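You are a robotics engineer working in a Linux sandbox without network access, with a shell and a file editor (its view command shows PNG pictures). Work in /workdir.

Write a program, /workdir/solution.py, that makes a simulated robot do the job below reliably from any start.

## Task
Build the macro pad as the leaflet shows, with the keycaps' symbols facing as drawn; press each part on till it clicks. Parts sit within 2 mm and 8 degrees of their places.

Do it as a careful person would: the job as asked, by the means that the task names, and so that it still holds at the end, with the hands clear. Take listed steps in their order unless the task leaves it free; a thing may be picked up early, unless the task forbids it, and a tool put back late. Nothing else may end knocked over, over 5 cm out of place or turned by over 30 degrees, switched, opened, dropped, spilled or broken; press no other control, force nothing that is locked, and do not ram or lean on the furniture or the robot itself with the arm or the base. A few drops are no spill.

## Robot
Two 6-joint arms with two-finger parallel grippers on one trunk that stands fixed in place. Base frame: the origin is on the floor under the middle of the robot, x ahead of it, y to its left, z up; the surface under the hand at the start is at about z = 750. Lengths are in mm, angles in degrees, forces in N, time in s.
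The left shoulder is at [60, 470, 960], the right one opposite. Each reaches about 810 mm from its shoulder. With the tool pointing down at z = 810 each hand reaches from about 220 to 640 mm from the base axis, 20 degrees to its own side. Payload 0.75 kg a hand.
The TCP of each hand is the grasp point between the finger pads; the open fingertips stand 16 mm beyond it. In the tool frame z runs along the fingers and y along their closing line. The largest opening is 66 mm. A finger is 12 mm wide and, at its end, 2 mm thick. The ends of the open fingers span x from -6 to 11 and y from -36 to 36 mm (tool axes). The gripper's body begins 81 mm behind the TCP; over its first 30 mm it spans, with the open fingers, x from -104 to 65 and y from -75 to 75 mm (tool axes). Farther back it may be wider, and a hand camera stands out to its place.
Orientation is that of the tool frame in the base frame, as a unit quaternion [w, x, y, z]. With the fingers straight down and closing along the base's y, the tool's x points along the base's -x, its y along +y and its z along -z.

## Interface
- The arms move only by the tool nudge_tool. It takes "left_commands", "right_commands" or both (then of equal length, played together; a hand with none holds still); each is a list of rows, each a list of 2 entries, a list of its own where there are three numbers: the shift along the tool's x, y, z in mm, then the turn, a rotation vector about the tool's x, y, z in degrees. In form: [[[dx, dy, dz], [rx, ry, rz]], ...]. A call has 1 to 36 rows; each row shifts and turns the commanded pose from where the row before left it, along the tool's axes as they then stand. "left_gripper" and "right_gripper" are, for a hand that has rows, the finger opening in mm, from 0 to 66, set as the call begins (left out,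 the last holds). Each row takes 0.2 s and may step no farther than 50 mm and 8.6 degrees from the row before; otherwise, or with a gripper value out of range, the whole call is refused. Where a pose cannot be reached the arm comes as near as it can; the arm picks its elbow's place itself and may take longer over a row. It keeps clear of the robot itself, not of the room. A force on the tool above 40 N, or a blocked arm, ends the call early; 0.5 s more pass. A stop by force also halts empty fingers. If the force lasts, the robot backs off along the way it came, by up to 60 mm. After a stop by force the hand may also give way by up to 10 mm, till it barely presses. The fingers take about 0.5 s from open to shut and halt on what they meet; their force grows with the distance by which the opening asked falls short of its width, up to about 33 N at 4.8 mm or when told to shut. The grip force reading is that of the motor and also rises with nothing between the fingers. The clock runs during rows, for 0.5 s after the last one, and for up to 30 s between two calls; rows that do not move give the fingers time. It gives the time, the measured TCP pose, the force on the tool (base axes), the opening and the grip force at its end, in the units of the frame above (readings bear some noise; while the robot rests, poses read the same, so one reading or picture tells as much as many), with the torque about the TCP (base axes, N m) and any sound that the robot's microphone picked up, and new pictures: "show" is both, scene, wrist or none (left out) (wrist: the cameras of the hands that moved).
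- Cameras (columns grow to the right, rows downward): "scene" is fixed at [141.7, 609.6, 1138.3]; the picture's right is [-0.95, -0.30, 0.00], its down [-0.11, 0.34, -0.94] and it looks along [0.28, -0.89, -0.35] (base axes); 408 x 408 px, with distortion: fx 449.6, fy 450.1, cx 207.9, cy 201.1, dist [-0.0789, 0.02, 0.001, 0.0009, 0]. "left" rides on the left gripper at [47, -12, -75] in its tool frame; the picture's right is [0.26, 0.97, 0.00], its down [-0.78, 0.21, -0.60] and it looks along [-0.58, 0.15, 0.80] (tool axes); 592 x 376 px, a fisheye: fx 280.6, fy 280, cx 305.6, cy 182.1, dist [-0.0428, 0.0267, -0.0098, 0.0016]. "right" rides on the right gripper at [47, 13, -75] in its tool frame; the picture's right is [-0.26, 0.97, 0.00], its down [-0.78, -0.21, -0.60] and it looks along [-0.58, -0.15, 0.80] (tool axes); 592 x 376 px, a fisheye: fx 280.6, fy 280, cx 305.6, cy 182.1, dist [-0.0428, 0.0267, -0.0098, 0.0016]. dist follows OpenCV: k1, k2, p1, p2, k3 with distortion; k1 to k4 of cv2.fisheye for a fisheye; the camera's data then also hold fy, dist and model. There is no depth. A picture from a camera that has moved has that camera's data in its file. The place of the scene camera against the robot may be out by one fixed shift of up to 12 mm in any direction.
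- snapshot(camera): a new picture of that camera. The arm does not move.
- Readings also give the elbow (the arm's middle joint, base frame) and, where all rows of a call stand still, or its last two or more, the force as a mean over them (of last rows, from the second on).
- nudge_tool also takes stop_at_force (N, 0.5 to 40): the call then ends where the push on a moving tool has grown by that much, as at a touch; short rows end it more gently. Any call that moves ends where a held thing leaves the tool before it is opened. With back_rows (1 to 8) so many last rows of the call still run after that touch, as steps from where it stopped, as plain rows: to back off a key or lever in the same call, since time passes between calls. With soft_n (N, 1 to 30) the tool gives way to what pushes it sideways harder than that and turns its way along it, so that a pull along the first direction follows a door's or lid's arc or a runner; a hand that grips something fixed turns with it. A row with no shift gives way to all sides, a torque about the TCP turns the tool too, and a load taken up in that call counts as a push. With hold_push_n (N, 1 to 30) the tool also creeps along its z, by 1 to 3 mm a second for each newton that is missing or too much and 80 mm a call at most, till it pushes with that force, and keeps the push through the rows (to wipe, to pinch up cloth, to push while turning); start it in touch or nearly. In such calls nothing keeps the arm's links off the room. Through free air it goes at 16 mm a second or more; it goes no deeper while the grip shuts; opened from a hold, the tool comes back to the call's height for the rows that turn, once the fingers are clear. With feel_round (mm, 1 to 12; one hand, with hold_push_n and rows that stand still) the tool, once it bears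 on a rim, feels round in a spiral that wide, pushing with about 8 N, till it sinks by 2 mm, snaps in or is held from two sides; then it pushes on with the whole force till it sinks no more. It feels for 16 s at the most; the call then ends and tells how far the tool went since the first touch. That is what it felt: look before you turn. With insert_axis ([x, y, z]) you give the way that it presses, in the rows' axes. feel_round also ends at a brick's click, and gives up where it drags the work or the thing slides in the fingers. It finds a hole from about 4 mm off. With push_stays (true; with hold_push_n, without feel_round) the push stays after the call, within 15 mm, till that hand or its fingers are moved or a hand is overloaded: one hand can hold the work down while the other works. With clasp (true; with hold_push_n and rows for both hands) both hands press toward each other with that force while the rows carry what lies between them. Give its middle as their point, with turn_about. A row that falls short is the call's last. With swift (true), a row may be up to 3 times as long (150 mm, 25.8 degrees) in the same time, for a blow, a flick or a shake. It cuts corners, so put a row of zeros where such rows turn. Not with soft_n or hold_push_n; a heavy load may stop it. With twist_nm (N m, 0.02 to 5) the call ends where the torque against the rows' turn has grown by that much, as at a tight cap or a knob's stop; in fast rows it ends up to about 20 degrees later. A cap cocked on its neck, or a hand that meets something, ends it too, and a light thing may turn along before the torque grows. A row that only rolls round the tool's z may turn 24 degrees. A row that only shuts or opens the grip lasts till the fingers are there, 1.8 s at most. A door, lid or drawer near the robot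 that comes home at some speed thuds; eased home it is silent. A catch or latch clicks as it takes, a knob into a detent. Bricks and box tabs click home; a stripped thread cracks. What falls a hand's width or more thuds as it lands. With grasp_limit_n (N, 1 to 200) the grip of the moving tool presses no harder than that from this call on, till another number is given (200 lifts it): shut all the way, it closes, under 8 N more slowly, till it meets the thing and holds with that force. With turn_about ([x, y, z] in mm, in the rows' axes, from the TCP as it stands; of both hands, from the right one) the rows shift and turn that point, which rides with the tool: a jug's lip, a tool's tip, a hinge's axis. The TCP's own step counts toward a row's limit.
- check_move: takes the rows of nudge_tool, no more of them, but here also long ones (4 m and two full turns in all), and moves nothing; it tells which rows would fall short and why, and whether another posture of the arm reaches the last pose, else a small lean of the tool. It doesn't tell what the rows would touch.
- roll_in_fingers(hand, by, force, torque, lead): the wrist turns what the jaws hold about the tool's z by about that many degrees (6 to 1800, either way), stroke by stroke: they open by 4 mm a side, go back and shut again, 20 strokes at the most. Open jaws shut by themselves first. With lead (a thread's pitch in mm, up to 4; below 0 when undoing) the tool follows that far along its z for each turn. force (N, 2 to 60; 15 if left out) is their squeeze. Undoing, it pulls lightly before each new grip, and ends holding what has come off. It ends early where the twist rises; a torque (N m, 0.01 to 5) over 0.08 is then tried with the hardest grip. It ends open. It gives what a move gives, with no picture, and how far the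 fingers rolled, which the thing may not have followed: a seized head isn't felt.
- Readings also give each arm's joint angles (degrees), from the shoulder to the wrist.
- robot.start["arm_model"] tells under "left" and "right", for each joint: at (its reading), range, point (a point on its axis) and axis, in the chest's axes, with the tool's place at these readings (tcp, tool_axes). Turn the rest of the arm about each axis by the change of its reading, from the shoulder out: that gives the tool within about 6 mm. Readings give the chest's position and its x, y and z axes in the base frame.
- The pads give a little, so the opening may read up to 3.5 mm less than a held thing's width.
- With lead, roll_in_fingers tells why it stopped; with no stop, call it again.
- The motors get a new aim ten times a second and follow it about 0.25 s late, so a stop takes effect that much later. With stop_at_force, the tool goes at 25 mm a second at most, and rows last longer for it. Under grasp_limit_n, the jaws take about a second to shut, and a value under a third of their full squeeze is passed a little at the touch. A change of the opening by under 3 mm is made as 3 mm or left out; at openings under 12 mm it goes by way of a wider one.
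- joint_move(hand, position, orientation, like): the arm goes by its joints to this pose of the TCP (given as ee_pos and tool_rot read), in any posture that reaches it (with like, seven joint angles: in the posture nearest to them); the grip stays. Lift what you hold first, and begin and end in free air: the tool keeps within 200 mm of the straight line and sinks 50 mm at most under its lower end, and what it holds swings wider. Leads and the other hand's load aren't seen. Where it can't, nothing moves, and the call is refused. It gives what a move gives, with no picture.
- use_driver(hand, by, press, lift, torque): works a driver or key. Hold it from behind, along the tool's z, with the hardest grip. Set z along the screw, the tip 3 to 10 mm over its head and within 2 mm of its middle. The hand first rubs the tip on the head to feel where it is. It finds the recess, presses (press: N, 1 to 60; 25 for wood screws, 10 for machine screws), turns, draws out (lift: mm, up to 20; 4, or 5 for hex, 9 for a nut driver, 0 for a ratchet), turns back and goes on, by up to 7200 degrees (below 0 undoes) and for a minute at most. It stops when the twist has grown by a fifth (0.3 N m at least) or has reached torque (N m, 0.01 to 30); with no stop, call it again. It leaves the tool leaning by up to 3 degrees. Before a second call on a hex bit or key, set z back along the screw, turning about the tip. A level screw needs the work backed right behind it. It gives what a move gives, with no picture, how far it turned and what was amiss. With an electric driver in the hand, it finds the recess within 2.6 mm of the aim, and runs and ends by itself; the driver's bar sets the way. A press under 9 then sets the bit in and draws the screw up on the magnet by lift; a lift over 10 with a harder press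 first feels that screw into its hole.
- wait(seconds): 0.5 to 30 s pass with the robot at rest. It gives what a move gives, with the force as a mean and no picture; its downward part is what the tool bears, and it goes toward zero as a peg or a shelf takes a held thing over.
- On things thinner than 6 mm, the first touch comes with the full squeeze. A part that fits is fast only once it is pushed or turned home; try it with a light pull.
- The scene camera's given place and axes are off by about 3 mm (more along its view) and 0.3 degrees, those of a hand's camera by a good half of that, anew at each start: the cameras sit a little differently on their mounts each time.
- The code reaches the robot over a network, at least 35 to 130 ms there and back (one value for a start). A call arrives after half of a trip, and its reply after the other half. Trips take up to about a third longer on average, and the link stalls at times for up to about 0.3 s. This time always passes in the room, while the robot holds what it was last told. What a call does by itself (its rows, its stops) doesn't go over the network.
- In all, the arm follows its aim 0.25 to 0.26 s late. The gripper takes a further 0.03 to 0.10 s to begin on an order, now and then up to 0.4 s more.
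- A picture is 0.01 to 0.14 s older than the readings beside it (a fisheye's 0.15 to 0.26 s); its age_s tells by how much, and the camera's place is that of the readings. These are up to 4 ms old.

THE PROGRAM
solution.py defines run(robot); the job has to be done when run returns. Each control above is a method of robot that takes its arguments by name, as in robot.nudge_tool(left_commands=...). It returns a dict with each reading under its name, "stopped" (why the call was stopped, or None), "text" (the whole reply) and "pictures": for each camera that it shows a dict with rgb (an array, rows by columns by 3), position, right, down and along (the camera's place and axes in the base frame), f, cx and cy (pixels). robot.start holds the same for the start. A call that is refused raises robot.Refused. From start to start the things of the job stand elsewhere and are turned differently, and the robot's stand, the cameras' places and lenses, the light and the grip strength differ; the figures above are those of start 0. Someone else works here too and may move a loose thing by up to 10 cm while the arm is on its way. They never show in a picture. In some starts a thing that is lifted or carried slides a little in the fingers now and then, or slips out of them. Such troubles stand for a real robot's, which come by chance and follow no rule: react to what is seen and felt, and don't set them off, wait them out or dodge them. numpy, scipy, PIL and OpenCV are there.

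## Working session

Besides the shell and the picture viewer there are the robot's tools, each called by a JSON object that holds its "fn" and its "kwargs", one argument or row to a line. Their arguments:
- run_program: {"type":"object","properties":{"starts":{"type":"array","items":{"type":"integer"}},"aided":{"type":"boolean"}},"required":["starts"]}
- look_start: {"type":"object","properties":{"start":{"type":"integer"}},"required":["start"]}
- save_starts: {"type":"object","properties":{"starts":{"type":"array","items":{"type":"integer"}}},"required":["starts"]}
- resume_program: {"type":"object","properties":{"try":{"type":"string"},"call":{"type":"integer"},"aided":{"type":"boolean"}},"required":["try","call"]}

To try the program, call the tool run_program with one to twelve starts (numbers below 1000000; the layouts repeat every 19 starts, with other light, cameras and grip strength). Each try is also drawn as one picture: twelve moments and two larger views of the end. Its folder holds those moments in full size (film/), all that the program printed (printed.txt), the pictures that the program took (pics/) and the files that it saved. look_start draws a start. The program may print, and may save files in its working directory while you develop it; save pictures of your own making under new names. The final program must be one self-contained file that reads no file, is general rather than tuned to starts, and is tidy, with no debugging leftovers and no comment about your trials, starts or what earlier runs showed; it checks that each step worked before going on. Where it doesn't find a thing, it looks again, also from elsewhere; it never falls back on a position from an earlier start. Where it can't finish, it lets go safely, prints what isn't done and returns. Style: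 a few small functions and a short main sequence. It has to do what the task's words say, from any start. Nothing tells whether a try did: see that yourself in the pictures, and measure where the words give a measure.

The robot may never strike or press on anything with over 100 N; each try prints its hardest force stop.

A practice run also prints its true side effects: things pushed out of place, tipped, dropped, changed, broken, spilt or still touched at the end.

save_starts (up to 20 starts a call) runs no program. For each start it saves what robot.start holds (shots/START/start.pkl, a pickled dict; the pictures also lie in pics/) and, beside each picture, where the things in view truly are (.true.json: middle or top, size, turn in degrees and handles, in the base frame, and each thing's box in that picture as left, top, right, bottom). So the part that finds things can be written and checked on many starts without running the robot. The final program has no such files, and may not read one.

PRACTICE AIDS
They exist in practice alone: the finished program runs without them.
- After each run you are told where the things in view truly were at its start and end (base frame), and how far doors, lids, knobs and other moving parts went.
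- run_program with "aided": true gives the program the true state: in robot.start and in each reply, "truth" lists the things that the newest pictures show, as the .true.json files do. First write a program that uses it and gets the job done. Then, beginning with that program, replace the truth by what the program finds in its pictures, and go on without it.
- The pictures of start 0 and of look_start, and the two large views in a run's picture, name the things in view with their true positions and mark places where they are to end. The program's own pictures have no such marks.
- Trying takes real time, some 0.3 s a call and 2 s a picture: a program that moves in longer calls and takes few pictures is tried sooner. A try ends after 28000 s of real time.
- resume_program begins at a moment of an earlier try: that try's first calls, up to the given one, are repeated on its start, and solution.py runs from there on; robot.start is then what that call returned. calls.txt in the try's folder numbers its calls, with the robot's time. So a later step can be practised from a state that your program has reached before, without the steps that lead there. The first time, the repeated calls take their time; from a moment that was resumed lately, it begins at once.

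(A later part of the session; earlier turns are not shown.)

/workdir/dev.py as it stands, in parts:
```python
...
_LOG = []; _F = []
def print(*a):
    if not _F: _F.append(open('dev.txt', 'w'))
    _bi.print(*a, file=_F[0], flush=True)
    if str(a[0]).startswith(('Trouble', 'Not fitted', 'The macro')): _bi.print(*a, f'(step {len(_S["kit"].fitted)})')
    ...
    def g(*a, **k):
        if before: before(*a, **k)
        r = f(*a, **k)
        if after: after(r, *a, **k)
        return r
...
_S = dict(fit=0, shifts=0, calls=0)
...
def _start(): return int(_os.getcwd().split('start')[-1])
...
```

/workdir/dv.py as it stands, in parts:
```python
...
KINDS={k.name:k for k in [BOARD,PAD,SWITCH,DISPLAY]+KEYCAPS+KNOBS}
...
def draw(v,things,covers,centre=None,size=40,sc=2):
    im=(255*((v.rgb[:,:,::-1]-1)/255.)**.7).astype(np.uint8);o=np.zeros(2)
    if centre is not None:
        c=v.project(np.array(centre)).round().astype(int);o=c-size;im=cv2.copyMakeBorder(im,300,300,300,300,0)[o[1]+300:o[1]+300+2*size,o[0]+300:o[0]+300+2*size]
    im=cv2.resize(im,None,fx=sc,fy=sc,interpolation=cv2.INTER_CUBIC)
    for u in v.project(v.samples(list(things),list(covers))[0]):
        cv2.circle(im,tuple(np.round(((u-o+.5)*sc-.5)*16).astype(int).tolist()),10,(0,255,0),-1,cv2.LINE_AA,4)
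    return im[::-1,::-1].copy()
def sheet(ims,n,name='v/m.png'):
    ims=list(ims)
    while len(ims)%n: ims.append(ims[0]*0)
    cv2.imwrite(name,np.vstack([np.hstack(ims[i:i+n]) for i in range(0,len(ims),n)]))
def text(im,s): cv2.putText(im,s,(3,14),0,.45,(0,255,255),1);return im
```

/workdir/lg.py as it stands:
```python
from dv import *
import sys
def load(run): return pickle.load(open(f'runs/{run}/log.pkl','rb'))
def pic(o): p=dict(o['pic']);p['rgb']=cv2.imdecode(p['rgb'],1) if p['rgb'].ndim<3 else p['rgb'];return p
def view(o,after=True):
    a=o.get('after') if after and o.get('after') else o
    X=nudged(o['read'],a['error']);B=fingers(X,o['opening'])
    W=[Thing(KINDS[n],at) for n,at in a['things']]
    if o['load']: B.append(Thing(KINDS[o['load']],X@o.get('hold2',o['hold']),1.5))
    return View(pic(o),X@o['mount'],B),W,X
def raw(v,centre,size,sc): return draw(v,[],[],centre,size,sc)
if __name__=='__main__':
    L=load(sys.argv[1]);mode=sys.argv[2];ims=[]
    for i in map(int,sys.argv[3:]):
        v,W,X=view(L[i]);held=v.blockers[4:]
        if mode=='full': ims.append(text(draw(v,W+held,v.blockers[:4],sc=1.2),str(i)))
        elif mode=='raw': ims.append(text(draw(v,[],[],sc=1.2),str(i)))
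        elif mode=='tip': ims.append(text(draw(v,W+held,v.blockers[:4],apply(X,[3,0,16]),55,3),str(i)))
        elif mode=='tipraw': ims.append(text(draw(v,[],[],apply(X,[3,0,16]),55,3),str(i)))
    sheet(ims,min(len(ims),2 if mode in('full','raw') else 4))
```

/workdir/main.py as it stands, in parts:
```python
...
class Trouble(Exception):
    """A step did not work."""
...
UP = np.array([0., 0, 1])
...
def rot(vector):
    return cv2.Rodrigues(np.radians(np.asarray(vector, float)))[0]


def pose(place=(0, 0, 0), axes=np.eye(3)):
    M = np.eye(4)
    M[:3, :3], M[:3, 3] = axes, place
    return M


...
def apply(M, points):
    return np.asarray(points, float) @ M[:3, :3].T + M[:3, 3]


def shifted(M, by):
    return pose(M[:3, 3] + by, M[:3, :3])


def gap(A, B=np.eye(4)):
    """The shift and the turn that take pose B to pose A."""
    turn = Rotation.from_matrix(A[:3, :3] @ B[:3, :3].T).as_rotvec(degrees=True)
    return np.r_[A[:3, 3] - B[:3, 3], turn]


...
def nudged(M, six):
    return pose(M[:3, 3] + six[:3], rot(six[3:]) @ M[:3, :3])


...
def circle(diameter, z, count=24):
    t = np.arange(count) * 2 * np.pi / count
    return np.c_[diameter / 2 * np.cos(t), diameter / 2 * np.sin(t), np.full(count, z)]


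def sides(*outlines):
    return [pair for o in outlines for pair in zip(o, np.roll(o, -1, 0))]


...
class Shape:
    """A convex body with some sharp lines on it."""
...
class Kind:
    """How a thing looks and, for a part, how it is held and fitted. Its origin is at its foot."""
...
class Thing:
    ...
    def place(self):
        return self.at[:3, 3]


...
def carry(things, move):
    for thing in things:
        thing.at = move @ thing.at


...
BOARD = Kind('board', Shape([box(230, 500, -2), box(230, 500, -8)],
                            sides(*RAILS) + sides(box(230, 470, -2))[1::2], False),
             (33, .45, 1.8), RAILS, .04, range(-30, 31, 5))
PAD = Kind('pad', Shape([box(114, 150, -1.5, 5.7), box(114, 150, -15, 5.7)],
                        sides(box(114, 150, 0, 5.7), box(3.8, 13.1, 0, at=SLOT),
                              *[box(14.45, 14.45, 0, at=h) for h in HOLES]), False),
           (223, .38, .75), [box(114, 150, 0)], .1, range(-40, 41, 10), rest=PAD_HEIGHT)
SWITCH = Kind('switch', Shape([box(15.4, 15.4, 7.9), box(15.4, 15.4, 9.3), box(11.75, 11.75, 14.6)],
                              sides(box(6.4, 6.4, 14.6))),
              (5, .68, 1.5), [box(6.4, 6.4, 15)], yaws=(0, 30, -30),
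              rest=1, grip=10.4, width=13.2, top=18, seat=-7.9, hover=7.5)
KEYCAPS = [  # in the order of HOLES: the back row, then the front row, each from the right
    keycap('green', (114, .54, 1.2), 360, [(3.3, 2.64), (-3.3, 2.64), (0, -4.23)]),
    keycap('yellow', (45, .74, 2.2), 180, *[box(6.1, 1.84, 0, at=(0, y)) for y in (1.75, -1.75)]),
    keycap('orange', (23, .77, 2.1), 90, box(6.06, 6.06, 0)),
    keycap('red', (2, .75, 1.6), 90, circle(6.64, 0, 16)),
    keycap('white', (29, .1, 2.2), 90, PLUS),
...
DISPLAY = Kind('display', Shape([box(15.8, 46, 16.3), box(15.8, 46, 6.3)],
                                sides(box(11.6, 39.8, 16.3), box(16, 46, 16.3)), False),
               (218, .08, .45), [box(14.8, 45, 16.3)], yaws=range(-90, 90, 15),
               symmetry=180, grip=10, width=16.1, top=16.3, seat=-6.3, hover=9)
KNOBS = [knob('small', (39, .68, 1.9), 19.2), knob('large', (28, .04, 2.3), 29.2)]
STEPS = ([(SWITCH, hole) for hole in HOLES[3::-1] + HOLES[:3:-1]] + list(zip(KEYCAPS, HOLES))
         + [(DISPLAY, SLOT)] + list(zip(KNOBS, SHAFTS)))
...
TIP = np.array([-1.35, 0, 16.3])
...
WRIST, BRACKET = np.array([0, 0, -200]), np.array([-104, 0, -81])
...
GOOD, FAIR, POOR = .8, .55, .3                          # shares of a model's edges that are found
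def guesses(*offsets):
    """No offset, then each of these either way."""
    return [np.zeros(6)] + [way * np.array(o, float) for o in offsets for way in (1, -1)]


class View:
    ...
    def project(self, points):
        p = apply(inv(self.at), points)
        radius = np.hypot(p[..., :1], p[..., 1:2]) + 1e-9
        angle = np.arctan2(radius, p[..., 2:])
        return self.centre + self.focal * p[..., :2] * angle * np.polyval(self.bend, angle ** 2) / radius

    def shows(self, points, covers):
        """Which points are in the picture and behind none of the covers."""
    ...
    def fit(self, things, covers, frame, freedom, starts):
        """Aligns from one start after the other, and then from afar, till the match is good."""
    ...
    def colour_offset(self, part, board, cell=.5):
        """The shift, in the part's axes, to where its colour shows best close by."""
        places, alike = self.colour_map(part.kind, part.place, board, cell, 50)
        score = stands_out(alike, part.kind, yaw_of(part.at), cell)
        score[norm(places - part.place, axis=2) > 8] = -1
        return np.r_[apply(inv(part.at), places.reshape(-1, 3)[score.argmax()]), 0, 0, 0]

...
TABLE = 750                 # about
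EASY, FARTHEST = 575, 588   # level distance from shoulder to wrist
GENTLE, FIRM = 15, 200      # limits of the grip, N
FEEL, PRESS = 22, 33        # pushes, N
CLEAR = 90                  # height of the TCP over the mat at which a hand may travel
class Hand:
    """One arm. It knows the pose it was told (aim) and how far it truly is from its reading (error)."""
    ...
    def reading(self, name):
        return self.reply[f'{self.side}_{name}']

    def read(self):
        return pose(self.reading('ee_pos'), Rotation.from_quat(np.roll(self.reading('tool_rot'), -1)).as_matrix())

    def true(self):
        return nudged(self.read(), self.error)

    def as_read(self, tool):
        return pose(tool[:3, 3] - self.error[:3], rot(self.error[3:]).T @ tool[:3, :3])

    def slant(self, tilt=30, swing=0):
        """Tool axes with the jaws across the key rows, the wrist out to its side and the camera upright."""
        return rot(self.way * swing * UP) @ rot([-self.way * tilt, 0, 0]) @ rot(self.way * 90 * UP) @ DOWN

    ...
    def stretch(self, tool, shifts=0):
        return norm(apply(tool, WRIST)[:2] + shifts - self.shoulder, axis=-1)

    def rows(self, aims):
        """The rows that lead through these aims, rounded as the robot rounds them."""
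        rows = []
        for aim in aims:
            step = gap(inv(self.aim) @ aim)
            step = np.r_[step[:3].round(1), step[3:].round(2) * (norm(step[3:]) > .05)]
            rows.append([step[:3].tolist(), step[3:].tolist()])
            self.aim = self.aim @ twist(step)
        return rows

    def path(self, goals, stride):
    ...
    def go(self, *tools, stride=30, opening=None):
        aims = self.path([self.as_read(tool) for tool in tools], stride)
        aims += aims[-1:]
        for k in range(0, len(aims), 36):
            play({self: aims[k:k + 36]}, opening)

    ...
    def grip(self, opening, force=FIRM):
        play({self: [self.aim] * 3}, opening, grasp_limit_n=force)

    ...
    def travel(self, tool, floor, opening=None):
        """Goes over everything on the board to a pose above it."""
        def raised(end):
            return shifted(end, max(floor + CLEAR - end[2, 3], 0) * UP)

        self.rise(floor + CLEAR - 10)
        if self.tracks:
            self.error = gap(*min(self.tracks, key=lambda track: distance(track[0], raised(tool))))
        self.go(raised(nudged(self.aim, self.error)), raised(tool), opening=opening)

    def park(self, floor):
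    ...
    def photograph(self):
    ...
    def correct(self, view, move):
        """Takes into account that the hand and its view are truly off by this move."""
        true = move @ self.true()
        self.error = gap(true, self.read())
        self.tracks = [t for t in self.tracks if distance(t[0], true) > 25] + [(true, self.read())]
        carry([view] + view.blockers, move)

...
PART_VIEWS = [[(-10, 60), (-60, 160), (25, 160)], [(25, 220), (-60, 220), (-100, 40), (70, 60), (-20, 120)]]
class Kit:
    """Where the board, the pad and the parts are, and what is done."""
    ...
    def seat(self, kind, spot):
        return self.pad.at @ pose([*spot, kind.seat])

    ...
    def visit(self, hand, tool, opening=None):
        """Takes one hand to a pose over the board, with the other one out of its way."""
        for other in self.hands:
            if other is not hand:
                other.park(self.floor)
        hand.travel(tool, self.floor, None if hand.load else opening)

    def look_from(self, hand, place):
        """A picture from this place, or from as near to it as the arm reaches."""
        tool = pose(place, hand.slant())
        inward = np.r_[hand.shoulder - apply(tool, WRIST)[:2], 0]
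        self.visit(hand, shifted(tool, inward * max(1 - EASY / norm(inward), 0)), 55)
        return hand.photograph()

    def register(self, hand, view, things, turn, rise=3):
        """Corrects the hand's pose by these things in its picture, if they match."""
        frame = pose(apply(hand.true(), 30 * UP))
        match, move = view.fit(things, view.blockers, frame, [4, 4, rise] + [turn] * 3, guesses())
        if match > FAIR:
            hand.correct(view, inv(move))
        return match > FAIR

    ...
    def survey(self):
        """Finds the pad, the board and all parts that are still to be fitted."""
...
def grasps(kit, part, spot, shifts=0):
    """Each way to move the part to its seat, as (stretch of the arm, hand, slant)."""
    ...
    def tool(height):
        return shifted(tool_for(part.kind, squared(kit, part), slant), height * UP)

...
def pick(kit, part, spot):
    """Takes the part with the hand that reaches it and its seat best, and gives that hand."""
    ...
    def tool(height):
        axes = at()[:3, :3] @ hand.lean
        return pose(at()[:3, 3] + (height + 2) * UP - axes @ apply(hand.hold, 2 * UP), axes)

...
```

```bash
cd /workdir && cat > t36.py <<'E'
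from lg import *
ims=[]
for f in sorted(glob.glob('runs/0[23]*/log.pkl')):
    L=pickle.load(open(f,'rb'));best={}
    for i,o in enumerate(L):
        T=o.get('truth') or []
        for t in T:
            if t['tilt']>8 and t['centre'][2]<775 and o['mount'] is not None and 'things' in o:
                try: v,W,X=view(o)
                except Exception as e: continue
                pad=[u for u in T if 'base' in u['name'] or 'pad' in u['name']]
                c=np.array(t['centre'],float)
                d=norm(v.at[:3,3]-c);uv=v.project(c)
                if not v.shows(c[None],v.blockers)[0]: continue
                key=(t['name'],t['tilt'],round(c[0]/10),round(c[1]/10))
                if key not in best or d<best[key][0]: best[key]=(d,i,v,c,t)
    for k,(d,i,v,c,t) in best.items():
        ims.append(text(draw(v,[],[],c,40,2.5),f"{f[5:8]}s{f[14:-8]} {i} t{t['tilt']} d{d:.0f}"))
print(len(ims));sheet(ims[:24],6)
E
python t36.py
```

```text
28
```

View /workdir/v/m.png

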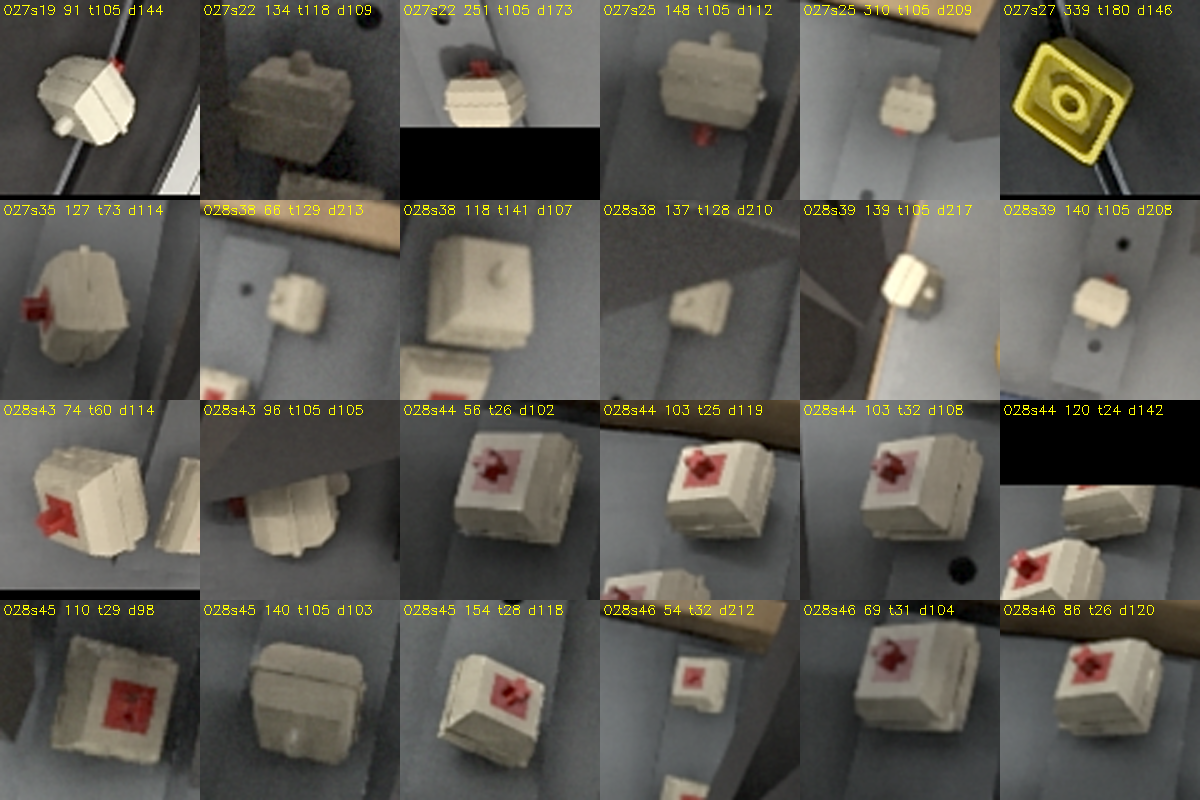

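```bash
cd /workdir && cat > t37.py <<'E'
from lg import *
import re
def variants(kind):
    d=kind.width+.4;top=circle(d,15.7,32)
    k2=Kind(**{**kind.__dict__,'shape':Shape([circle(d,0,32),top],sides(top),True)})
    k3=Kind(**{**kind.__dict__,'shape':Shape([circle(d,0,32),top],(),True)})
    return kind,k2,k3
ims=[]
for f in sorted(glob.glob('runs/027*/dev.txt')+glob.glob('runs/032*/dev.txt')):
    run=f.split('/')[1];L=None;prev=None
    for l in open(f):
        m=re.match(r'  look#(\d+) .*\] (small knob|large knob) \[',l)
        if l.startswith('====='): prev=None
        if not m or prev: continue
        prev=1
        L=L or load(run);o=L[int(m[1])]
        v,W,X=view(o);kind=KINDS[m[2]]
        P0=[at for n,at in o['things'] if n==m[2]][0];board=[t for t in W if t.kind is BOARD][0]
        cov=v.blockers+[t for t in W if t.kind is not kind];out=[]
        for k in variants(kind):
            P=Thing(k,P0);s=v.colour_offset(P,board)
            for st in ([s],guesses([3,0,0,0,0,0],[0,3,0,0,0,0])):
                q,mv=v.fit([P],cov,P.at,(3,3,.01,.01,.01,6),st);out.append(f'{q:.2f} {((mv@P.at)[:2,3]-P0[:2,3]).round(1)}')
        print(run,m[1],m[2][:5],s[:2].round(1),' | '.join(out))
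        ims.append(text(draw(v,[Thing(k,mv@P.at)],v.blockers[:4],P.place+10*UP,50,2),f'{run[2:]} {m[1]}'))
sheet(ims[:24],6)
E
python t37.py
```

```text
027_start19 14 small [-0.   0.5] 0.91 [-0.1  0.6] | 0.91 [-0.1  0.5] | 0.86 [-0.1  0.6] | 0.83 [-0.1  0.6] | 0.94 [-0.3  0.7] | 0.91 [-0.3  0.7]
027_start19 22 large [-0.   0.5] 1.00 [-0.1 -0.1] | 0.97 [-0.1 -0. ] | 1.00 [-0.1 -0.1] | 1.00 [-0.1 -0.1] | 1.00 [-0.1 -0.1] | 1.00 [-0.1 -0.1]
027_start25 79 small [-0.  -0.5] 0.91 [-0.4  0. ] | 0.91 [-0.4  0. ] | 0.77 [-0.4  0. ] | 0.77 [-0.4  0. ] | 0.59 [-0.5  0.1] | 0.62 [-0.5  0.1]
027_start25 86 large [0.  0.5] 0.98 [0. 0.] | 0.98 [0. 0.] | 0.98 [0. 0.] | 0.98 [0. 0.] | 0.98 [0. 0.] | 0.98 [0. 0.]
027_start26 179 small [ 0.5 -0. ] 0.72 [ 0.6 -0. ] | 0.69 [ 0.5 -0. ] | 0.71 [ 0.3 -0.2] | 0.79 [ 0.3 -0.2] | 0.85 [ 0.3 -0.2] | 0.88 [ 0.3 -0.2]
027_start26 185 large [-0. -0.] 0.92 [0. 0.] | 0.92 [0. 0.] | 0.92 [-0. -0.] | 0.92 [-0. -0.] | 0.92 [-0. -0.] | 0.92 [-0. -0.]
027_start27 43 small [-0.1  3. ] 0.69 [0.1 3.3] | 0.72 [-0.6  2.9] | 0.64 [0.1 3.2] | 0.65 [-0.6  2.9] | 0.47 [-0.  3.] | 0.65 [-1.2  3.8]
027_start27 70 small [-6.  5.] 0.56 [-5.5  3.9] | 0.66 [-5.5  3.8] | 0.44 [-5.5  4. ] | 0.38 [-5.6  4. ] | 0.56 [-6.4  4.9] | 0.50 [-6.4  4.9]
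027_start27 79 large [0. 0.] 0.88 [ 0.2 -0.2] | 0.88 [ 0.2 -0.2] | 0.88 [ 0.2 -0.2] | 0.88 [ 0.2 -0.2] | 0.88 [ 0.2 -0.2] | 0.88 [ 0.2 -0.2]
027_start27 89 large [0. 0.] 0.88 [ 0.4 -0.2] | 0.88 [ 0.4 -0.2] | 0.88 [ 0.4 -0.2] | 0.88 [ 0.4 -0.2] | 0.88 [ 0.4 -0.2] | 0.88 [ 0.4 -0.2]
027_start27 102 large [ 0.  -0.5] 0.88 [ 0.1 -0.4] | 0.88 [ 0.1 -0.4] | 0.91 [ 0.1 -0.4] | 0.91 [ 0.1 -0.4] | 0.91 [ 0.1 -0.4] | 0.88 [ 0.1 -0.4]
027_start32 312 small [-0.  -0.5] 1.00 [-0.1 -0. ] | 1.00 [-0.1 -0. ] | 0.88 [-0.1 -0. ] | 0.88 [-0.1  0. ] | 0.82 [-0.2  0.1] | 0.82 [-0.2  0.1]
027_start32 338 small [-0.  0.] 1.00 [ 0. -0.] | 1.00 [ 0. -0.] | 1.00 [ 0. -0.] | 1.00 [ 0. -0.] | 1.00 [ 0. -0.] | 1.00 [ 0. -0.]
027_start35 40 small [ 3.6 -3.9] 0.38 [ 3.2 -3.2] | 0.38 [ 3.3 -3.2] | 0.39 [ 3.5 -3.4] | 0.38 [ 3.4 -3.3] | 0.44 [ 3.2 -3.2] | 0.44 [ 3.2 -3.2]
027_start35 49 small [ 0.5 -0. ] 0.38 [0.5 0. ] | 0.53 [ 0.2 -0.8] | 0.62 [ 0.2 -0.7] | 0.58 [ 0.1 -0.7] | 0.65 [ 0.2 -0.7] | 0.71 [ 0.2 -0.7]
027_start35 57 large [0. 4.] 0.81 [-0.4  3.8] | 0.81 [-0.4  3.9] | 0.84 [-0.4  3.9] | 0.81 [-0.4  3.9] | 0.81 [-0.4  3.8] | 0.81 [-0.4  3.9]
032_start25 17 small [1. 0.] 0.81 [0.3 0.6] | 0.78 [0.3 0.6] | 0.62 [0.2 0.4] | 0.61 [0.2 0.4] | 0.56 [0.2 0.3] | 0.56 [0.2 0.3]
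032_start25 24 large [-0.   0.5] 1.00 [ 0. -0.] | 1.00 [ 0. -0.] | 1.00 [0. 0.] | 1.00 [0. 0.] | 1.00 [-0.  0.] | 1.00 [0. 0.]
032_start32 24 small [ 0. -0.] 0.91 [-0.2 -0. ] | 0.91 [-0.2 -0. ] | 0.91 [-0.2  0. ] | 0.91 [-0.2  0. ] | 0.88 [-0.1  0.2] | 0.88 [-0.1  0.2]
032_start32 30 large [0.  0.5] 1.00 [0.2 0. ] | 1.00 [0.2 0. ] | 1.00 [0.2 0. ] | 1.00 [0.2 0. ] | 1.00 [0.2 0. ] | 1.00 [0.2 0. ]
032_start35 14 small [0. 0.] 0.47 [0.2 0. ] | 0.53 [-0.5 -0.7] | 0.48 [-0.3 -0.7] | 0.48 [-0.3 -0.7] | 0.35 [-0.2 -0.1] | 0.35 [-0.2 -0.1]
032_start35 23 small [ 0.  -0.5] 0.47 [0.2 0. ] | 0.47 [0.2 0.1] | 0.45 [-0.5 -1.3] | 0.45 [-0.5 -1.3] | 0.53 [-0.7 -0.8] | 0.53 [-0.7 -0.8]
032_start35 32 small [-0.  0.] 0.50 [0.6 0.2] | 0.50 [0.6 0.2] | 0.53 [-0.3 -0.6] | 0.53 [-0.3 -0.6] | 0.68 [-0.3 -0.5] | 0.68 [-0.3 -0.5]
032_start35 41 large [ 0. -3.] 0.50 [ 0.4 -2.4] | 0.50 [ 0.4 -2.4] | 0.47 [ 0.5 -2.6] | 0.50 [ 0.4 -2.5] | 0.53 [ 0.4 -2.5] | 0.50 [ 0.3 -2.5]
032_start35 50 large [ 0. -0.] 0.59 [-0.  -0.1] | 0.59 [-0.  -0.1] | 0.59 [-0.1 -0.1] | 0.59 [-0.1 -0.1] | 0.59 [-0.1 -0.1] | 0.59 [-0.1 -0.1]
032_start39 23 small [-0.4 -1.5] 0.84 [-0.9 -1.3] | 0.84 [-0.9 -1.3] | 0.84 [-0.9 -1.3] | 0.91 [-0.9 -1.3] | 0.84 [-0.9 -1.3] | 0.84 [-0.9 -1.3]
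032_start39 30 large [3.4 2.2] 0.44 [3.8 1.4] | 0.41 [3.8 1.4] | 0.38 [4.  1.4] | 0.38 [4.  1.4] | 0.41 [3.8 1.4] | 0.44 [3.8 1.4]
032_start39 38 large [-0.  0.] 0.66 [ 0. -0.] | 0.66 [ 0. -0.] | 0.66 [ 0. -0.] | 0.66 [ 0. -0.] | 0.67 [ 0. -0.] | 0.67 [ 0. -0.]
```

View /workdir/v/m.png

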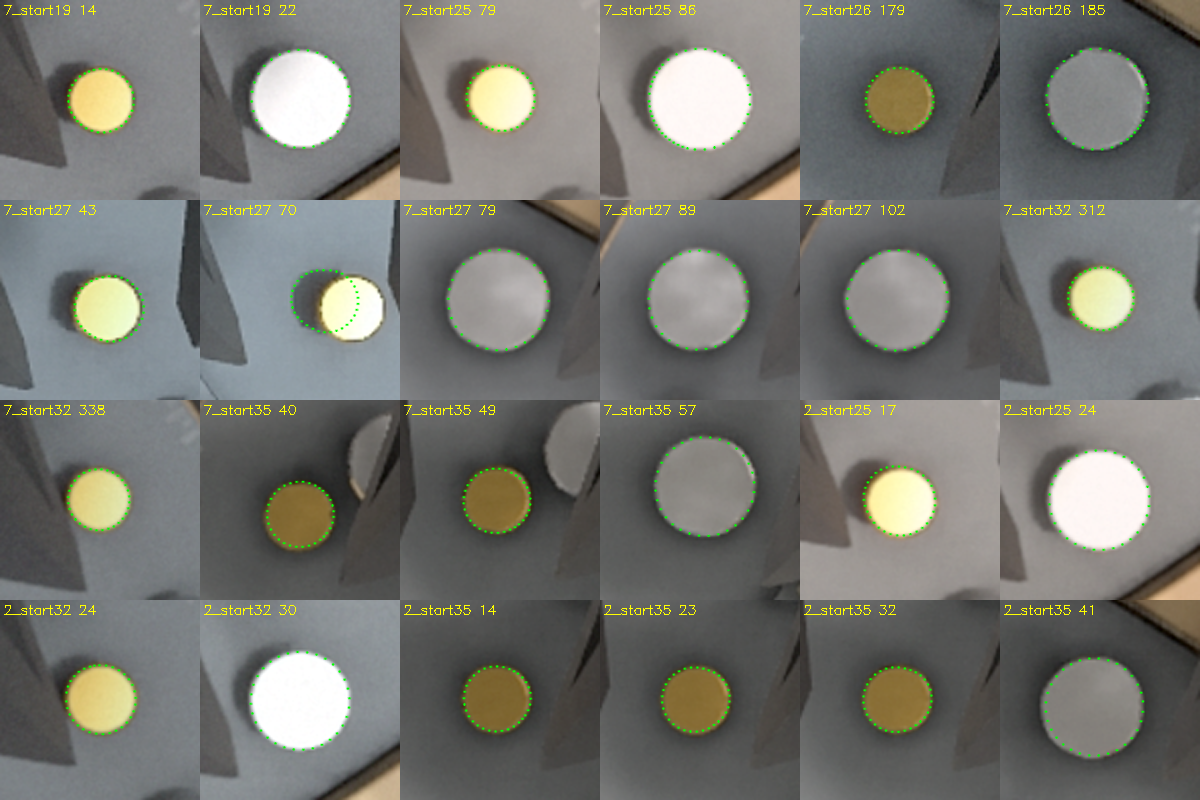

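```bash
cd /workdir && sed -e 's/for k in variants(kind):/for k,rz in [(variants(kind)[0],2),(variants(kind)[1],2),(variants(kind)[1],4)]:/; s/for st in (\[s\],guesses.*/for st in ([s]+guesses([3,0,0,0,0,0],[0,3,0,0,0,0]),):/; s/(3,3,.01,/(3,3,rz,/; s/\[:2,3\]/[:3,3]/g' t37.py > t38.py && python t38.py
```

```text
027_start19 14 small [-0.   0.5] 1.00 [-0.2  0.6 -1.3] | 1.00 [-0.3  0.7 -2. ] | 1.00 [-0.4  0.7 -3. ]
027_start19 22 large [-0.   0.5] 0.97 [-0.2 -0.  -0.9] | 0.97 [-0.2 -0.  -1.1] | 0.97 [-0.2 -0.  -1.3]
027_start25 79 small [-0.  -0.5] 1.00 [-0.6  0.2 -2.2] | 1.00 [-0.6  0.3 -3. ] | 1.00 [-0.7  0.4 -4.1]
027_start25 86 large [0.  0.5] 0.97 [ 0.   0.  -0.3] | 0.97 [ 0.   0.1 -0.3] | 0.97 [ 0.   0.1 -0.4]
027_start26 179 small [ 0.5 -0. ] 1.00 [0.8 0.2 3.2] | 0.98 [0.7 0.1 3.6] | 0.97 [0.8 0.2 5.1]
027_start26 185 large [-0. -0.] 0.93 [0.  0.  0.3] | 0.92 [0.  0.  0.2] | 0.92 [0.  0.  0.3]
027_start27 43 small [-0.1  3. ] 0.75 [-0.   3.4 -1. ] | 1.00 [-0.6  3.4 -3.7] | 1.00 [-0.7  3.6 -5.2]
027_start27 70 small [-6.  5.] 0.59 [-5.4  3.9  0.6] | 0.41 [-5.5  4.   0.4] | 0.39 [-5.5  4.1  0.5]
027_start27 79 large [0. 0.] 0.93 [ 0.4 -0.2  1.3] | 0.98 [ 0.4 -0.2  1.7] | 0.96 [ 0.3 -0.2  1.8]
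027_start27 89 large [0. 0.] 0.94 [ 0.4 -0.2  1.1] | 0.91 [ 0.5 -0.2  1.4] | 0.91 [ 0.5 -0.2  1.6]
027_start27 102 large [ 0.  -0.5] 0.93 [ 0.2 -0.3  1. ] | 0.93 [ 0.2 -0.3  1.2] | 0.96 [ 0.2 -0.2  1.4]
027_start32 312 small [-0.  -0.5] 1.00 [-0.2  0.1 -1.4] | 1.00 [-0.2  0.1 -1.8] | 1.00 [-0.3  0.2 -2.7]
027_start32 338 small [-0.  0.] 1.00 [-0.  -0.  -0.2] | 1.00 [-0.  -0.  -0.2] | 1.00 [-0.   0.  -0.3]
027_start35 40 small [ 3.6 -3.9] 0.50 [ 3.6 -3.3  3.4] | 0.97 [ 3.7 -3.4  6.7] | 1.00 [ 3.9 -3.3  9.1]
027_start35 49 small [ 0.5 -0. ] 0.84 [ 0.7 -0.   3.6] | 0.83 [ 0.6 -0.1  4.6] | 0.92 [0.9 0.1 6.8]
027_start35 57 large [0. 4.] 0.88 [-0.3  4.   1.7] | 1.00 [-0.2  4.   2.1] | 0.97 [-0.2  4.   2.6]
032_start25 17 small [1. 0.] 1.00 [ 0.2  0.9 -2.7] | 1.00 [ 0.2  1.  -3.5] | 1.00 [ 0.1  1.2 -4.8]
032_start25 24 large [-0.   0.5] 1.00 [-0.   0.  -0.4] | 1.00 [-0.   0.  -0.6] | 1.00 [-0.   0.1 -0.6]
032_start32 24 small [ 0. -0.] 1.00 [-0.2  0.2 -1.9] | 1.00 [-0.3  0.3 -2.6] | 1.00 [-0.3  0.4 -3.6]
032_start32 30 large [0.  0.5] 1.00 [0.2 0.  0.1] | 1.00 [0.2 0.  0.1] | 1.00 [0.2 0.  0.2]
032_start35 14 small [0. 0.] 0.78 [0.1 0.  3.8] | 0.95 [0.1 0.1 5.7] | 0.98 [0.3 0.3 7.5]
032_start35 23 small [ 0.  -0.5] 0.47 [ 0.3 -0.2  3.6] | 0.73 [-0.1 -0.6  4.5] | 0.86 [0.5 0.  8.7]
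032_start35 32 small [-0.  0.] 0.59 [0.6 0.2 3.6] | 0.80 [ 0.2 -0.1  4.1] | 0.85 [0.5 0.2 6.5]
032_start35 41 large [ 0. -3.] 0.81 [ 0.3 -2.7  3.8] | 0.88 [ 0.4 -2.6  4.9] | 0.95 [ 0.4 -2.5  6.1]
032_start35 50 large [ 0. -0.] 0.91 [-0.1  0.2  2.9] | 1.00 [-0.1  0.3  3.7] | 0.97 [-0.1  0.3  4.2]
032_start39 23 small [-0.4 -1.5] 1.00 [-1.  -1.2 -2.4] | 1.00 [-1.  -1.1 -3.1] | 1.00 [-1.  -1.1 -4.1]
032_start39 30 large [3.4 2.2] 0.75 [4.  2.1 4.1] | 0.91 [4.  2.3 5.7] | 0.94 [4.  2.4 6.9]
032_start39 38 large [-0.  0.] 0.95 [-0.   0.1  2.9] | 0.94 [-0.   0.1  3.1] | 0.94 [-0.   0.1  3.3]
```

```bash
cd /workdir && cp main.py main_v4.py && cat > ed.py <<'E'
class Ed:
    def __init__(s,f='main.py'): s.f=f;s.t=open(f).read()
    def rep(s,a,b):
        assert s.t.count(a)==1,(s.t.count(a),a);s.t=s.t.replace(a,b)
    def between(s,a,b,new):
        assert s.t.count(a)==1,(s.t.count(a),a);i=s.t.index(a);j=s.t.index(b,i+1);s.t=s.t[:i]+new+s.t[j:]
    def save(s): open(s.f,'w').write(s.t);compile(s.t,s.f,'exec')
E
cat > e1.py <<'E'
from ed import Ed
e=Ed()
e.rep("Shape([circle(diameter, 0), top], sides(top), False)","Shape([circle(diameter, 0, 32), top], sides(top))")
e.rep("axis=2) > 8] = -1","axis=2) > 12] = -1")
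e.between("        starts = guesses([3, 0, 0, 0, 0, 0], [0, 3","        return view\n",'''        starts = guesses([3, 0, 0, 0, 0, 0], [0, 3, 0, 0, 0, 0])
        if first.kind in [SWITCH] + KEYCAPS + KNOBS:
            starts = [view.colour_offset(first, self.board)]
        rise = 4 if first.kind in KNOBS else 1 if first.kind in (PAD, SWITCH) else .01
        match, move = view.fit(group, covers, first.at, (3, 3, rise, .01, .01, 6), starts)
        if match < (FAIR if high or first is self.pad else POOR):
            raise Trouble(f'the {first.kind.name} is not where it was')
        if match > FAIR:
            seen = apply(move, first.place)
            way = seen - view.at[:3, 3] if first.kind in KNOBS else UP     # glare changes a knob's size
            level = pose(way * (first.place - seen)[2] / way[2])
            if first.kind not in KNOBS:
                hand.correct(view, level)
            carry(group, level @ move)
''')
e.save()
E
python e1.py && python - <<'E'
import pickle
L=pickle.load(open('/workdir/runs/032_start25/log.pkl','rb'))
for t in L[3]['truth']: print(t)
E
grep -o 'joint angles.*' -r runs/032_start25/printed.txt | head -2; python - <<'E'
import pickle
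d=pickle.load(open('/workdir/shots/0/start.pkl','rb'));print(d['arm_model']);print([k for k in d])
E
```

```text
{'name': 'key switch', 'centre': [435.0, 76.0, 768.0], 'size': [16.0, 16.0, 18.0], 'yaw': -90.0, 'tilt': 0, 'foot_top_z': [759.0, 777.0]}
{'name': 'key switch', 'centre': [435.0, 41.0, 768.0], 'size': [16.0, 16.0, 18.0], 'yaw': -90.0, 'tilt': 0, 'foot_top_z': [759.0, 777.0]}
{'name': 'key switch', 'centre': [435.0, 6.0, 768.0], 'size': [16.0, 16.0, 18.0], 'yaw': -90.0, 'tilt': 0, 'foot_top_z': [759.0, 777.0]}
{'name': 'key switch', 'centre': [435.0, -29.0, 768.0], 'size': [16.0, 16.0, 18.0], 'yaw': -90.0, 'tilt': 0, 'foot_top_z': [759.0, 777.0]}
{'name': 'key switch', 'centre': [375.0, 76.0, 768.0], 'size': [16.0, 16.0, 18.0], 'yaw': -90.0, 'tilt': 0, 'foot_top_z': [759.0, 777.0]}
{'name': 'key switch', 'centre': [375.0, 41.0, 768.0], 'size': [16.0, 16.0, 18.0], 'yaw': -90.0, 'tilt': 0, 'foot_top_z': [759.0, 777.0]}
{'name': 'key switch', 'centre': [375.0, 6.0, 768.0], 'size': [16.0, 16.0, 18.0], 'yaw': -90.0, 'tilt': 0, 'foot_top_z': [759.0, 777.0]}
{'name': 'key switch', 'centre': [375.0, -29.0, 768.0], 'size': [16.0, 16.0, 18.0], 'yaw': -90.0, 'tilt': 0, 'foot_top_z': [759.0, 777.0]}
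{'name': 'red keycap', 'centre': [387.0, -351.0, 764.0], 'size': [18.0, 18.0, 12.0], 'yaw': -90.0, 'tilt': 0, 'foot_top_z': [758.0, 769.0]}
{'name': 'orange keycap', 'centre': [447.0, -253.0, 764.0], 'size': [18.0, 18.0, 12.0], 'yaw': -90.0, 'tilt': 0, 'foot_top_z': [758.0, 769.0]}
{'name': 'yellow keycap', 'centre': [327.0, -302.0, 764.0], 'size': [18.0, 18.0, 12.0], 'yaw': -90.0, 'tilt': 0, 'foot_top_z': [758.0, 769.0]}
{'name': 'green keycap', 'centre': [447.0, -351.0, 764.0], 'size': [18.0, 18.0, 12.0], 'yaw': -90.0, 'tilt': 0, 'foot_top_z': [758.0, 769.0]}
{'name': 'teal keycap', 'centre': [447.0, -302.0, 764.0], 'size': [18.0, 18.0, 12.0], 'yaw': -90.0, 'tilt': 0, 'foot_top_z': [758.0, 769.0]}
{'name': 'blue keycap', 'centre': [327.0, -253.0, 764.0], 'size': [18.0, 18.0, 12.0], 'yaw': -90.0, 'tilt': 0, 'foot_top_z': [758.0, 769.0]}
{'name': 'purple keycap', 'centre': [387.0, -302.0, 764.0], 'size': [18.0, 18.0, 12.0], 'yaw': -90.0, 'tilt': 0, 'foot_top_z': [758.0, 769.0]}
{'name': 'white keycap', 'centre': [387.0, -253.0, 764.0], 'size': [18.0, 18.0, 12.0], 'yaw': -90.0, 'tilt': 0, 'foot_top_z': [758.0, 769.0]}
{'left': {'at': [53.82, 25.64, 0.0, 70.94, 0.07, 84.47, 53.57], 'range': [[-175.0, 175.0], [-104.0, 70.0], [0.0, 0.0], [2.0, 178.0], [-175.0, 175.0], [-105.0, 126.0], [-175.0, 175.0]], 'point': [[60.0, 470.0, -48.1], [60.0, 470.0, 0.0], [60.0, 470.0, 0.0], [168.3, 321.9, 244.7], [285.6, 161.5, 221.8], [344.2, 81.3, 210.3], [343.0, 82.8, 105.6]], 'axis': [[0.0, 0.0, -1.0], [0.8072, 0.5903, 0.0], [0.0, 0.0, 0.0], [0.8072, 0.5903, 0.0], [-0.5864, 0.8019, 0.1145], [0.8071, 0.5904, -0.0012], [0.0118, -0.014, 0.9998]], 'slides': [False, False, False, False, False, False, False], 'tcp': [341.9, 84.1, 10.6], 'tool_axes': [[-0.9999, 0.0034, 0.011], [0.0036, 0.9999, 0.014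], [-0.011, 0.014, -0.9998]]}, 'right': {'at': [50.96, 10.92, 0.0, 83.78, -0.04, 86.23, 50.71], 'range': [[-175.0, 175.0], [-104.0, 70.0], [0.0, 0.0], [2.0, 178.0], [-175.0, 175.0], [-105.0, 126.0], [-175.0, 175.0]], 'point': [[60.0, -470.0, -48.0], [60.0, -470.0, 0.0], [60.0, -470.0, 0.0], [132.6, -380.5, 283.3], [258.2, -225.6, 266.9], [321.0, -148.2, 258.7], [319.9, -149.6, 154.0]], 'axis': [[0.0, 0.0, 1.0], [-0.7767, 0.6299, 0.0], [0.0, 0.0, 0.0], [-0.7767, 0.6299, 0.0], [0.6278, 0.7741, -0.0819], [-0.7767, 0.6299, -0.0006], [-0.0098, -0.013, -0.9999]], 'slides': [False, False, False, False, False, False, False], 'tcp': [319.1, -150.8, 59.0], 'tool_axes': [[-1.0, -0.0035, 0.009], [-0.0036, 0.9999, -0.013], [-0.009, -0.013, -0.9999]]}}
['stopped', 'text', 'clock', 'left_ee_pos', 'left_tool_rot', 'left_contact_force', 'left_wrist_torque', 'left_opening', 'left_finger_force', 'left_joint angles', 'left_elbow', 'right_ee_pos', 'right_tool_rot', 'right_contact_force', 'right_wrist_torque', 'right_opening', 'right_finger_force', 'right_joint angles', 'right_elbow', 'chest position', 'chest axes', 'pictures', 'arm_model']
```

```bash
cd /workdir && cat > e2.py <<'E'
from ed import Ed
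e=Ed()
e.rep("EASY, FARTHEST = 575, 588   # level distance from shoulder to wrist\n","EASY, FARTHEST = 575, 588   # level distance from shoulder to wrist\nARM, SHOULDER_HEIGHT = 606, 960\n")
e.rep('''    def rows(self, aims):''','''    def drawn_in(self, tool, limit):
        """This pose, moved toward the shoulder if the arm would stretch beyond the limit."""
        inward = np.r_[self.shoulder - apply(tool, WRIST)[:2], 0]
        return shifted(tool, inward * max(1 - limit / norm(inward), 0))

    def roll(self, tool):
        """The angle of the arm's last joint in this pose, counted about the upward direction."""
        reach = apply(tool, WRIST) - [*self.shoulder, SHOULDER_HEIGHT]
        slope = np.tan(np.arccos(min(norm(reach) / ARM, 1)))
        hinge = np.cross(reach - slope * norm(reach) * UP, tool[:3, 2])
        return -np.degrees(np.arctan2(hinge @ tool[:3, 0], hinge @ tool[:3, 1]))

    def rows(self, aims):''')
e.rep('''        aims = self.path([self.as_read(tool) for tool in tools], stride)
''','''        aims = [self.drawn_in(aim, ARM - 9) for aim in self.path(map(self.as_read, tools), stride)]
''')
e.rep('''        self.go(raised(nudged(self.aim, self.error)), raised(tool), opening=opening)
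''','''        start, end = raised(nudged(self.aim, self.error)), raised(tool)
        roll = self.roll(end) - self.roll(start)    # the short way round may pass the joint's limit
        halfway = pose((start + end)[:3, 3] / 2, rot(roll / 2 * UP) @ start[:3, :3])
        self.go(start, *[halfway] * int(abs(roll) > 120), end, opening=opening)
''')
e.between('''        tool = pose(place, hand.slant())
        inward''',"        return hand.photograph()",'''        self.visit(hand, hand.drawn_in(pose(place, hand.slant()), EASY), 55)
''')
e.save()
E
python e2.py && cat > t39.py <<'E'
from dv import *
d=pickle.load(open('shots/0/start.pkl','rb'))
class R: start=d
for s in ('left','right'):
    h=Hand(R,s);print(s,h.roll(h.read()),d[s+'_joint angles'])
    for p in ([400,-50*h.way*-1,775],[450,0,775],[330,150*h.way,775]):
        print(p,[(round(h.roll(pose(p,h.slant(t,sw)))),round(float(h.stretch(pose(p,h.slant(t,sw)))))) for t,sw in [(30,0),(32,20),(0,0),(-38,0),(30,-90),(-38,-180),(30,-270)]])
E
python t39.py
```

```text
left 53.62751169491333 [53.8, 25.6, 0.0, 70.9, 0.1, 84.5, 53.6]
[400, 50, 775] [(103, 467), (123, 442), (141, 540), (143, 641), (47, 608), (-95, 451), (-93, 484)]
[450, 0, 775] [(114, 538), (137, 512), (140, 611), (141, 710), (48, 679), (-80, 522), (-104, 552)]
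[330, 150, 775] [(77, 348), (76, 321), (140, 419), (154, 519), (32, 489), (-123, 334), (-72, 362)]
right -50.779945380538585 [51.0, 10.9, 0.0, 83.8, 0.0, 86.2, 50.7]
[400, -50, 775] [(-103, 467), (-123, 442), (-141, 540), (-143, 641), (-47, 608), (95, 451), (93, 484)]
[450, 0, 775] [(-114, 538), (-137, 512), (-140, 611), (-141, 710), (-48, 679), (80, 522), (104, 552)]
[330, -150, 775] [(-77, 348), (-76, 321), (-140, 419), (-154, 519), (-32, 489), (123, 334), (72, 362)]
```

```bash
cd /workdir && cat > data.py <<'E'
# ---- data collection: parts are let fall on purpose, then photographed
def _truth_place(kit, hand, kind, near, seen):
    T = hand.reply.get('truth') or []
    offs = [p.place[:2] - t['centre'][:2] for t in T for p in kit.loose if p.kind.name.split()[0] in t['name'] and t['tilt'] < 3 and norm(p.place[:2] - t['centre'][:2]) < 14]
    if offs: _S['off'] = np.median(offs, 0)
    off = np.r_[_S.get('off', np.zeros(2)), kit.floor - 758]
    word = kind.name.split()[0]
    C = [(t['centre'] + off, t) for t in T if word in t['name'] or (kind is DISPLAY and 'isplay' in t['name'])]
    C = [(c, t) for c, t in C if all(norm((c - p.place)[:2]) > 5 or t['tilt'] > 5 for p in kit.loose if p.kind is kind) and all(norm(c - s) > 4 for s in seen)]
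    return min(C, key=lambda c: norm((c[0] - near)[:2]), default=(None, None))
def _shoot(kit, hand, tag, c=None, t=None):
    view = hand.photograph()
    ok = kit.register(hand, view, kit.built + kit.loose, 1.5)
    _LOG[-1]['after'] = dict(error=hand.error.copy(), things=[(t_.kind.name, t_.at.copy()) for t_ in kit.things])
    _LOG[-1].update(tag=tag, c=c, t=t, ok=ok)
    print('  shot', len(_LOG) - 1, tag, _S['fits'], c, t, 'lag', gap(hand.aim, hand.read()).round(0), 'roll', round(hand.roll(hand.read())), hand.reading('joint angles'))
def _run(robot):
    rd = _rd.Random(_start()); kit = Kit(robot); kit.survey(); seen = []
    kinds = [[DISPLAY], KNOBS[:1], KNOBS[1:], [DISPLAY]][_start() % 4] + rd.sample(KEYCAPS, 2) + [SWITCH] * 3
    for kind in kinds:
        try:
            part = rd.choice([p for p in kit.loose if p.kind is kind]); spot = rd.choice([s for k, s in STEPS if k is kind])
            if min([g[0] for g in grasps(kit, part, spot)] + [999]) > FARTHEST: spot = (-50, 0)
            hand = pick(kit, part, spot)
            share = rd.uniform(0, .55); place = part.place + share * (kit.seat(kind, spot)[:3, 3] - part.place) + [rd.uniform(-20, 20), 0, 0]; place[2] = kit.floor + CLEAR
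            tool = hand.drawn_in(pose(place, hand.slant(rd.uniform(-10, 40), rd.uniform(-40, 20))), EASY)
            hand.travel(tool, kit.floor); near = apply(hand.true(), TIP)
            hand.load = None; hand.grip(50)
            hand.travel(hand.drawn_in(pose(place + 45 * UP, hand.slant()), EASY), kit.floor); _shoot(kit, hand, 'high ' + kind.name)
            c, t = _truth_place(kit, hand, kind, near, seen); print('DROP', kind.name, near.round(), c, t)
            if c is None: continue
            _LOG[-1].update(c=c, t=t); seen.append(c)
            hand = min(kit.hands, key=lambda h: h.stretch(pose(c, h.slant())))
            kit.visit(hand, hand.drawn_in(pose(c + 20 * UP, hand.slant()), EASY), 40); _shoot(kit, hand, 'over ' + kind.name, c, t)
            tools = [pose(c + 45 * UP, hand.slant(rd.choice([-38, -38, -20, 0]), rd.uniform(-180, 180))) for _ in range(60)]
            tools = [x for x in tools if hand.stretch(x) < EASY and abs(hand.roll(x)) < 165]
            if tools:
                hand.travel(tools[0], kit.floor); _shoot(kit, hand, 'turned ' + kind.name, c, t)
                hand.go(shifted(tools[0], -12 * UP), stride=10); _shoot(kit, hand, 'low ' + kind.name, c, t)
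                hand.rise(kit.floor + CLEAR)
        except (Trouble, robot.Refused) as e:
            print('Trouble:', e)
            for h in kit.hands: h.load = None; h.rise(kit.floor + CLEAR)
    for hand in kit.hands:
        for x, y in PART_VIEWS[0]:
            kit.visit(hand, hand.drawn_in(pose(apply(kit.pad.at, [x, y * hand.way, 115]), hand.slant()), EASY), 55); _shoot(kit, hand, 'survey')
E
cat main.py dev.py data.py > solution.py && python -c "import solution"
```

```text
(no output)
```

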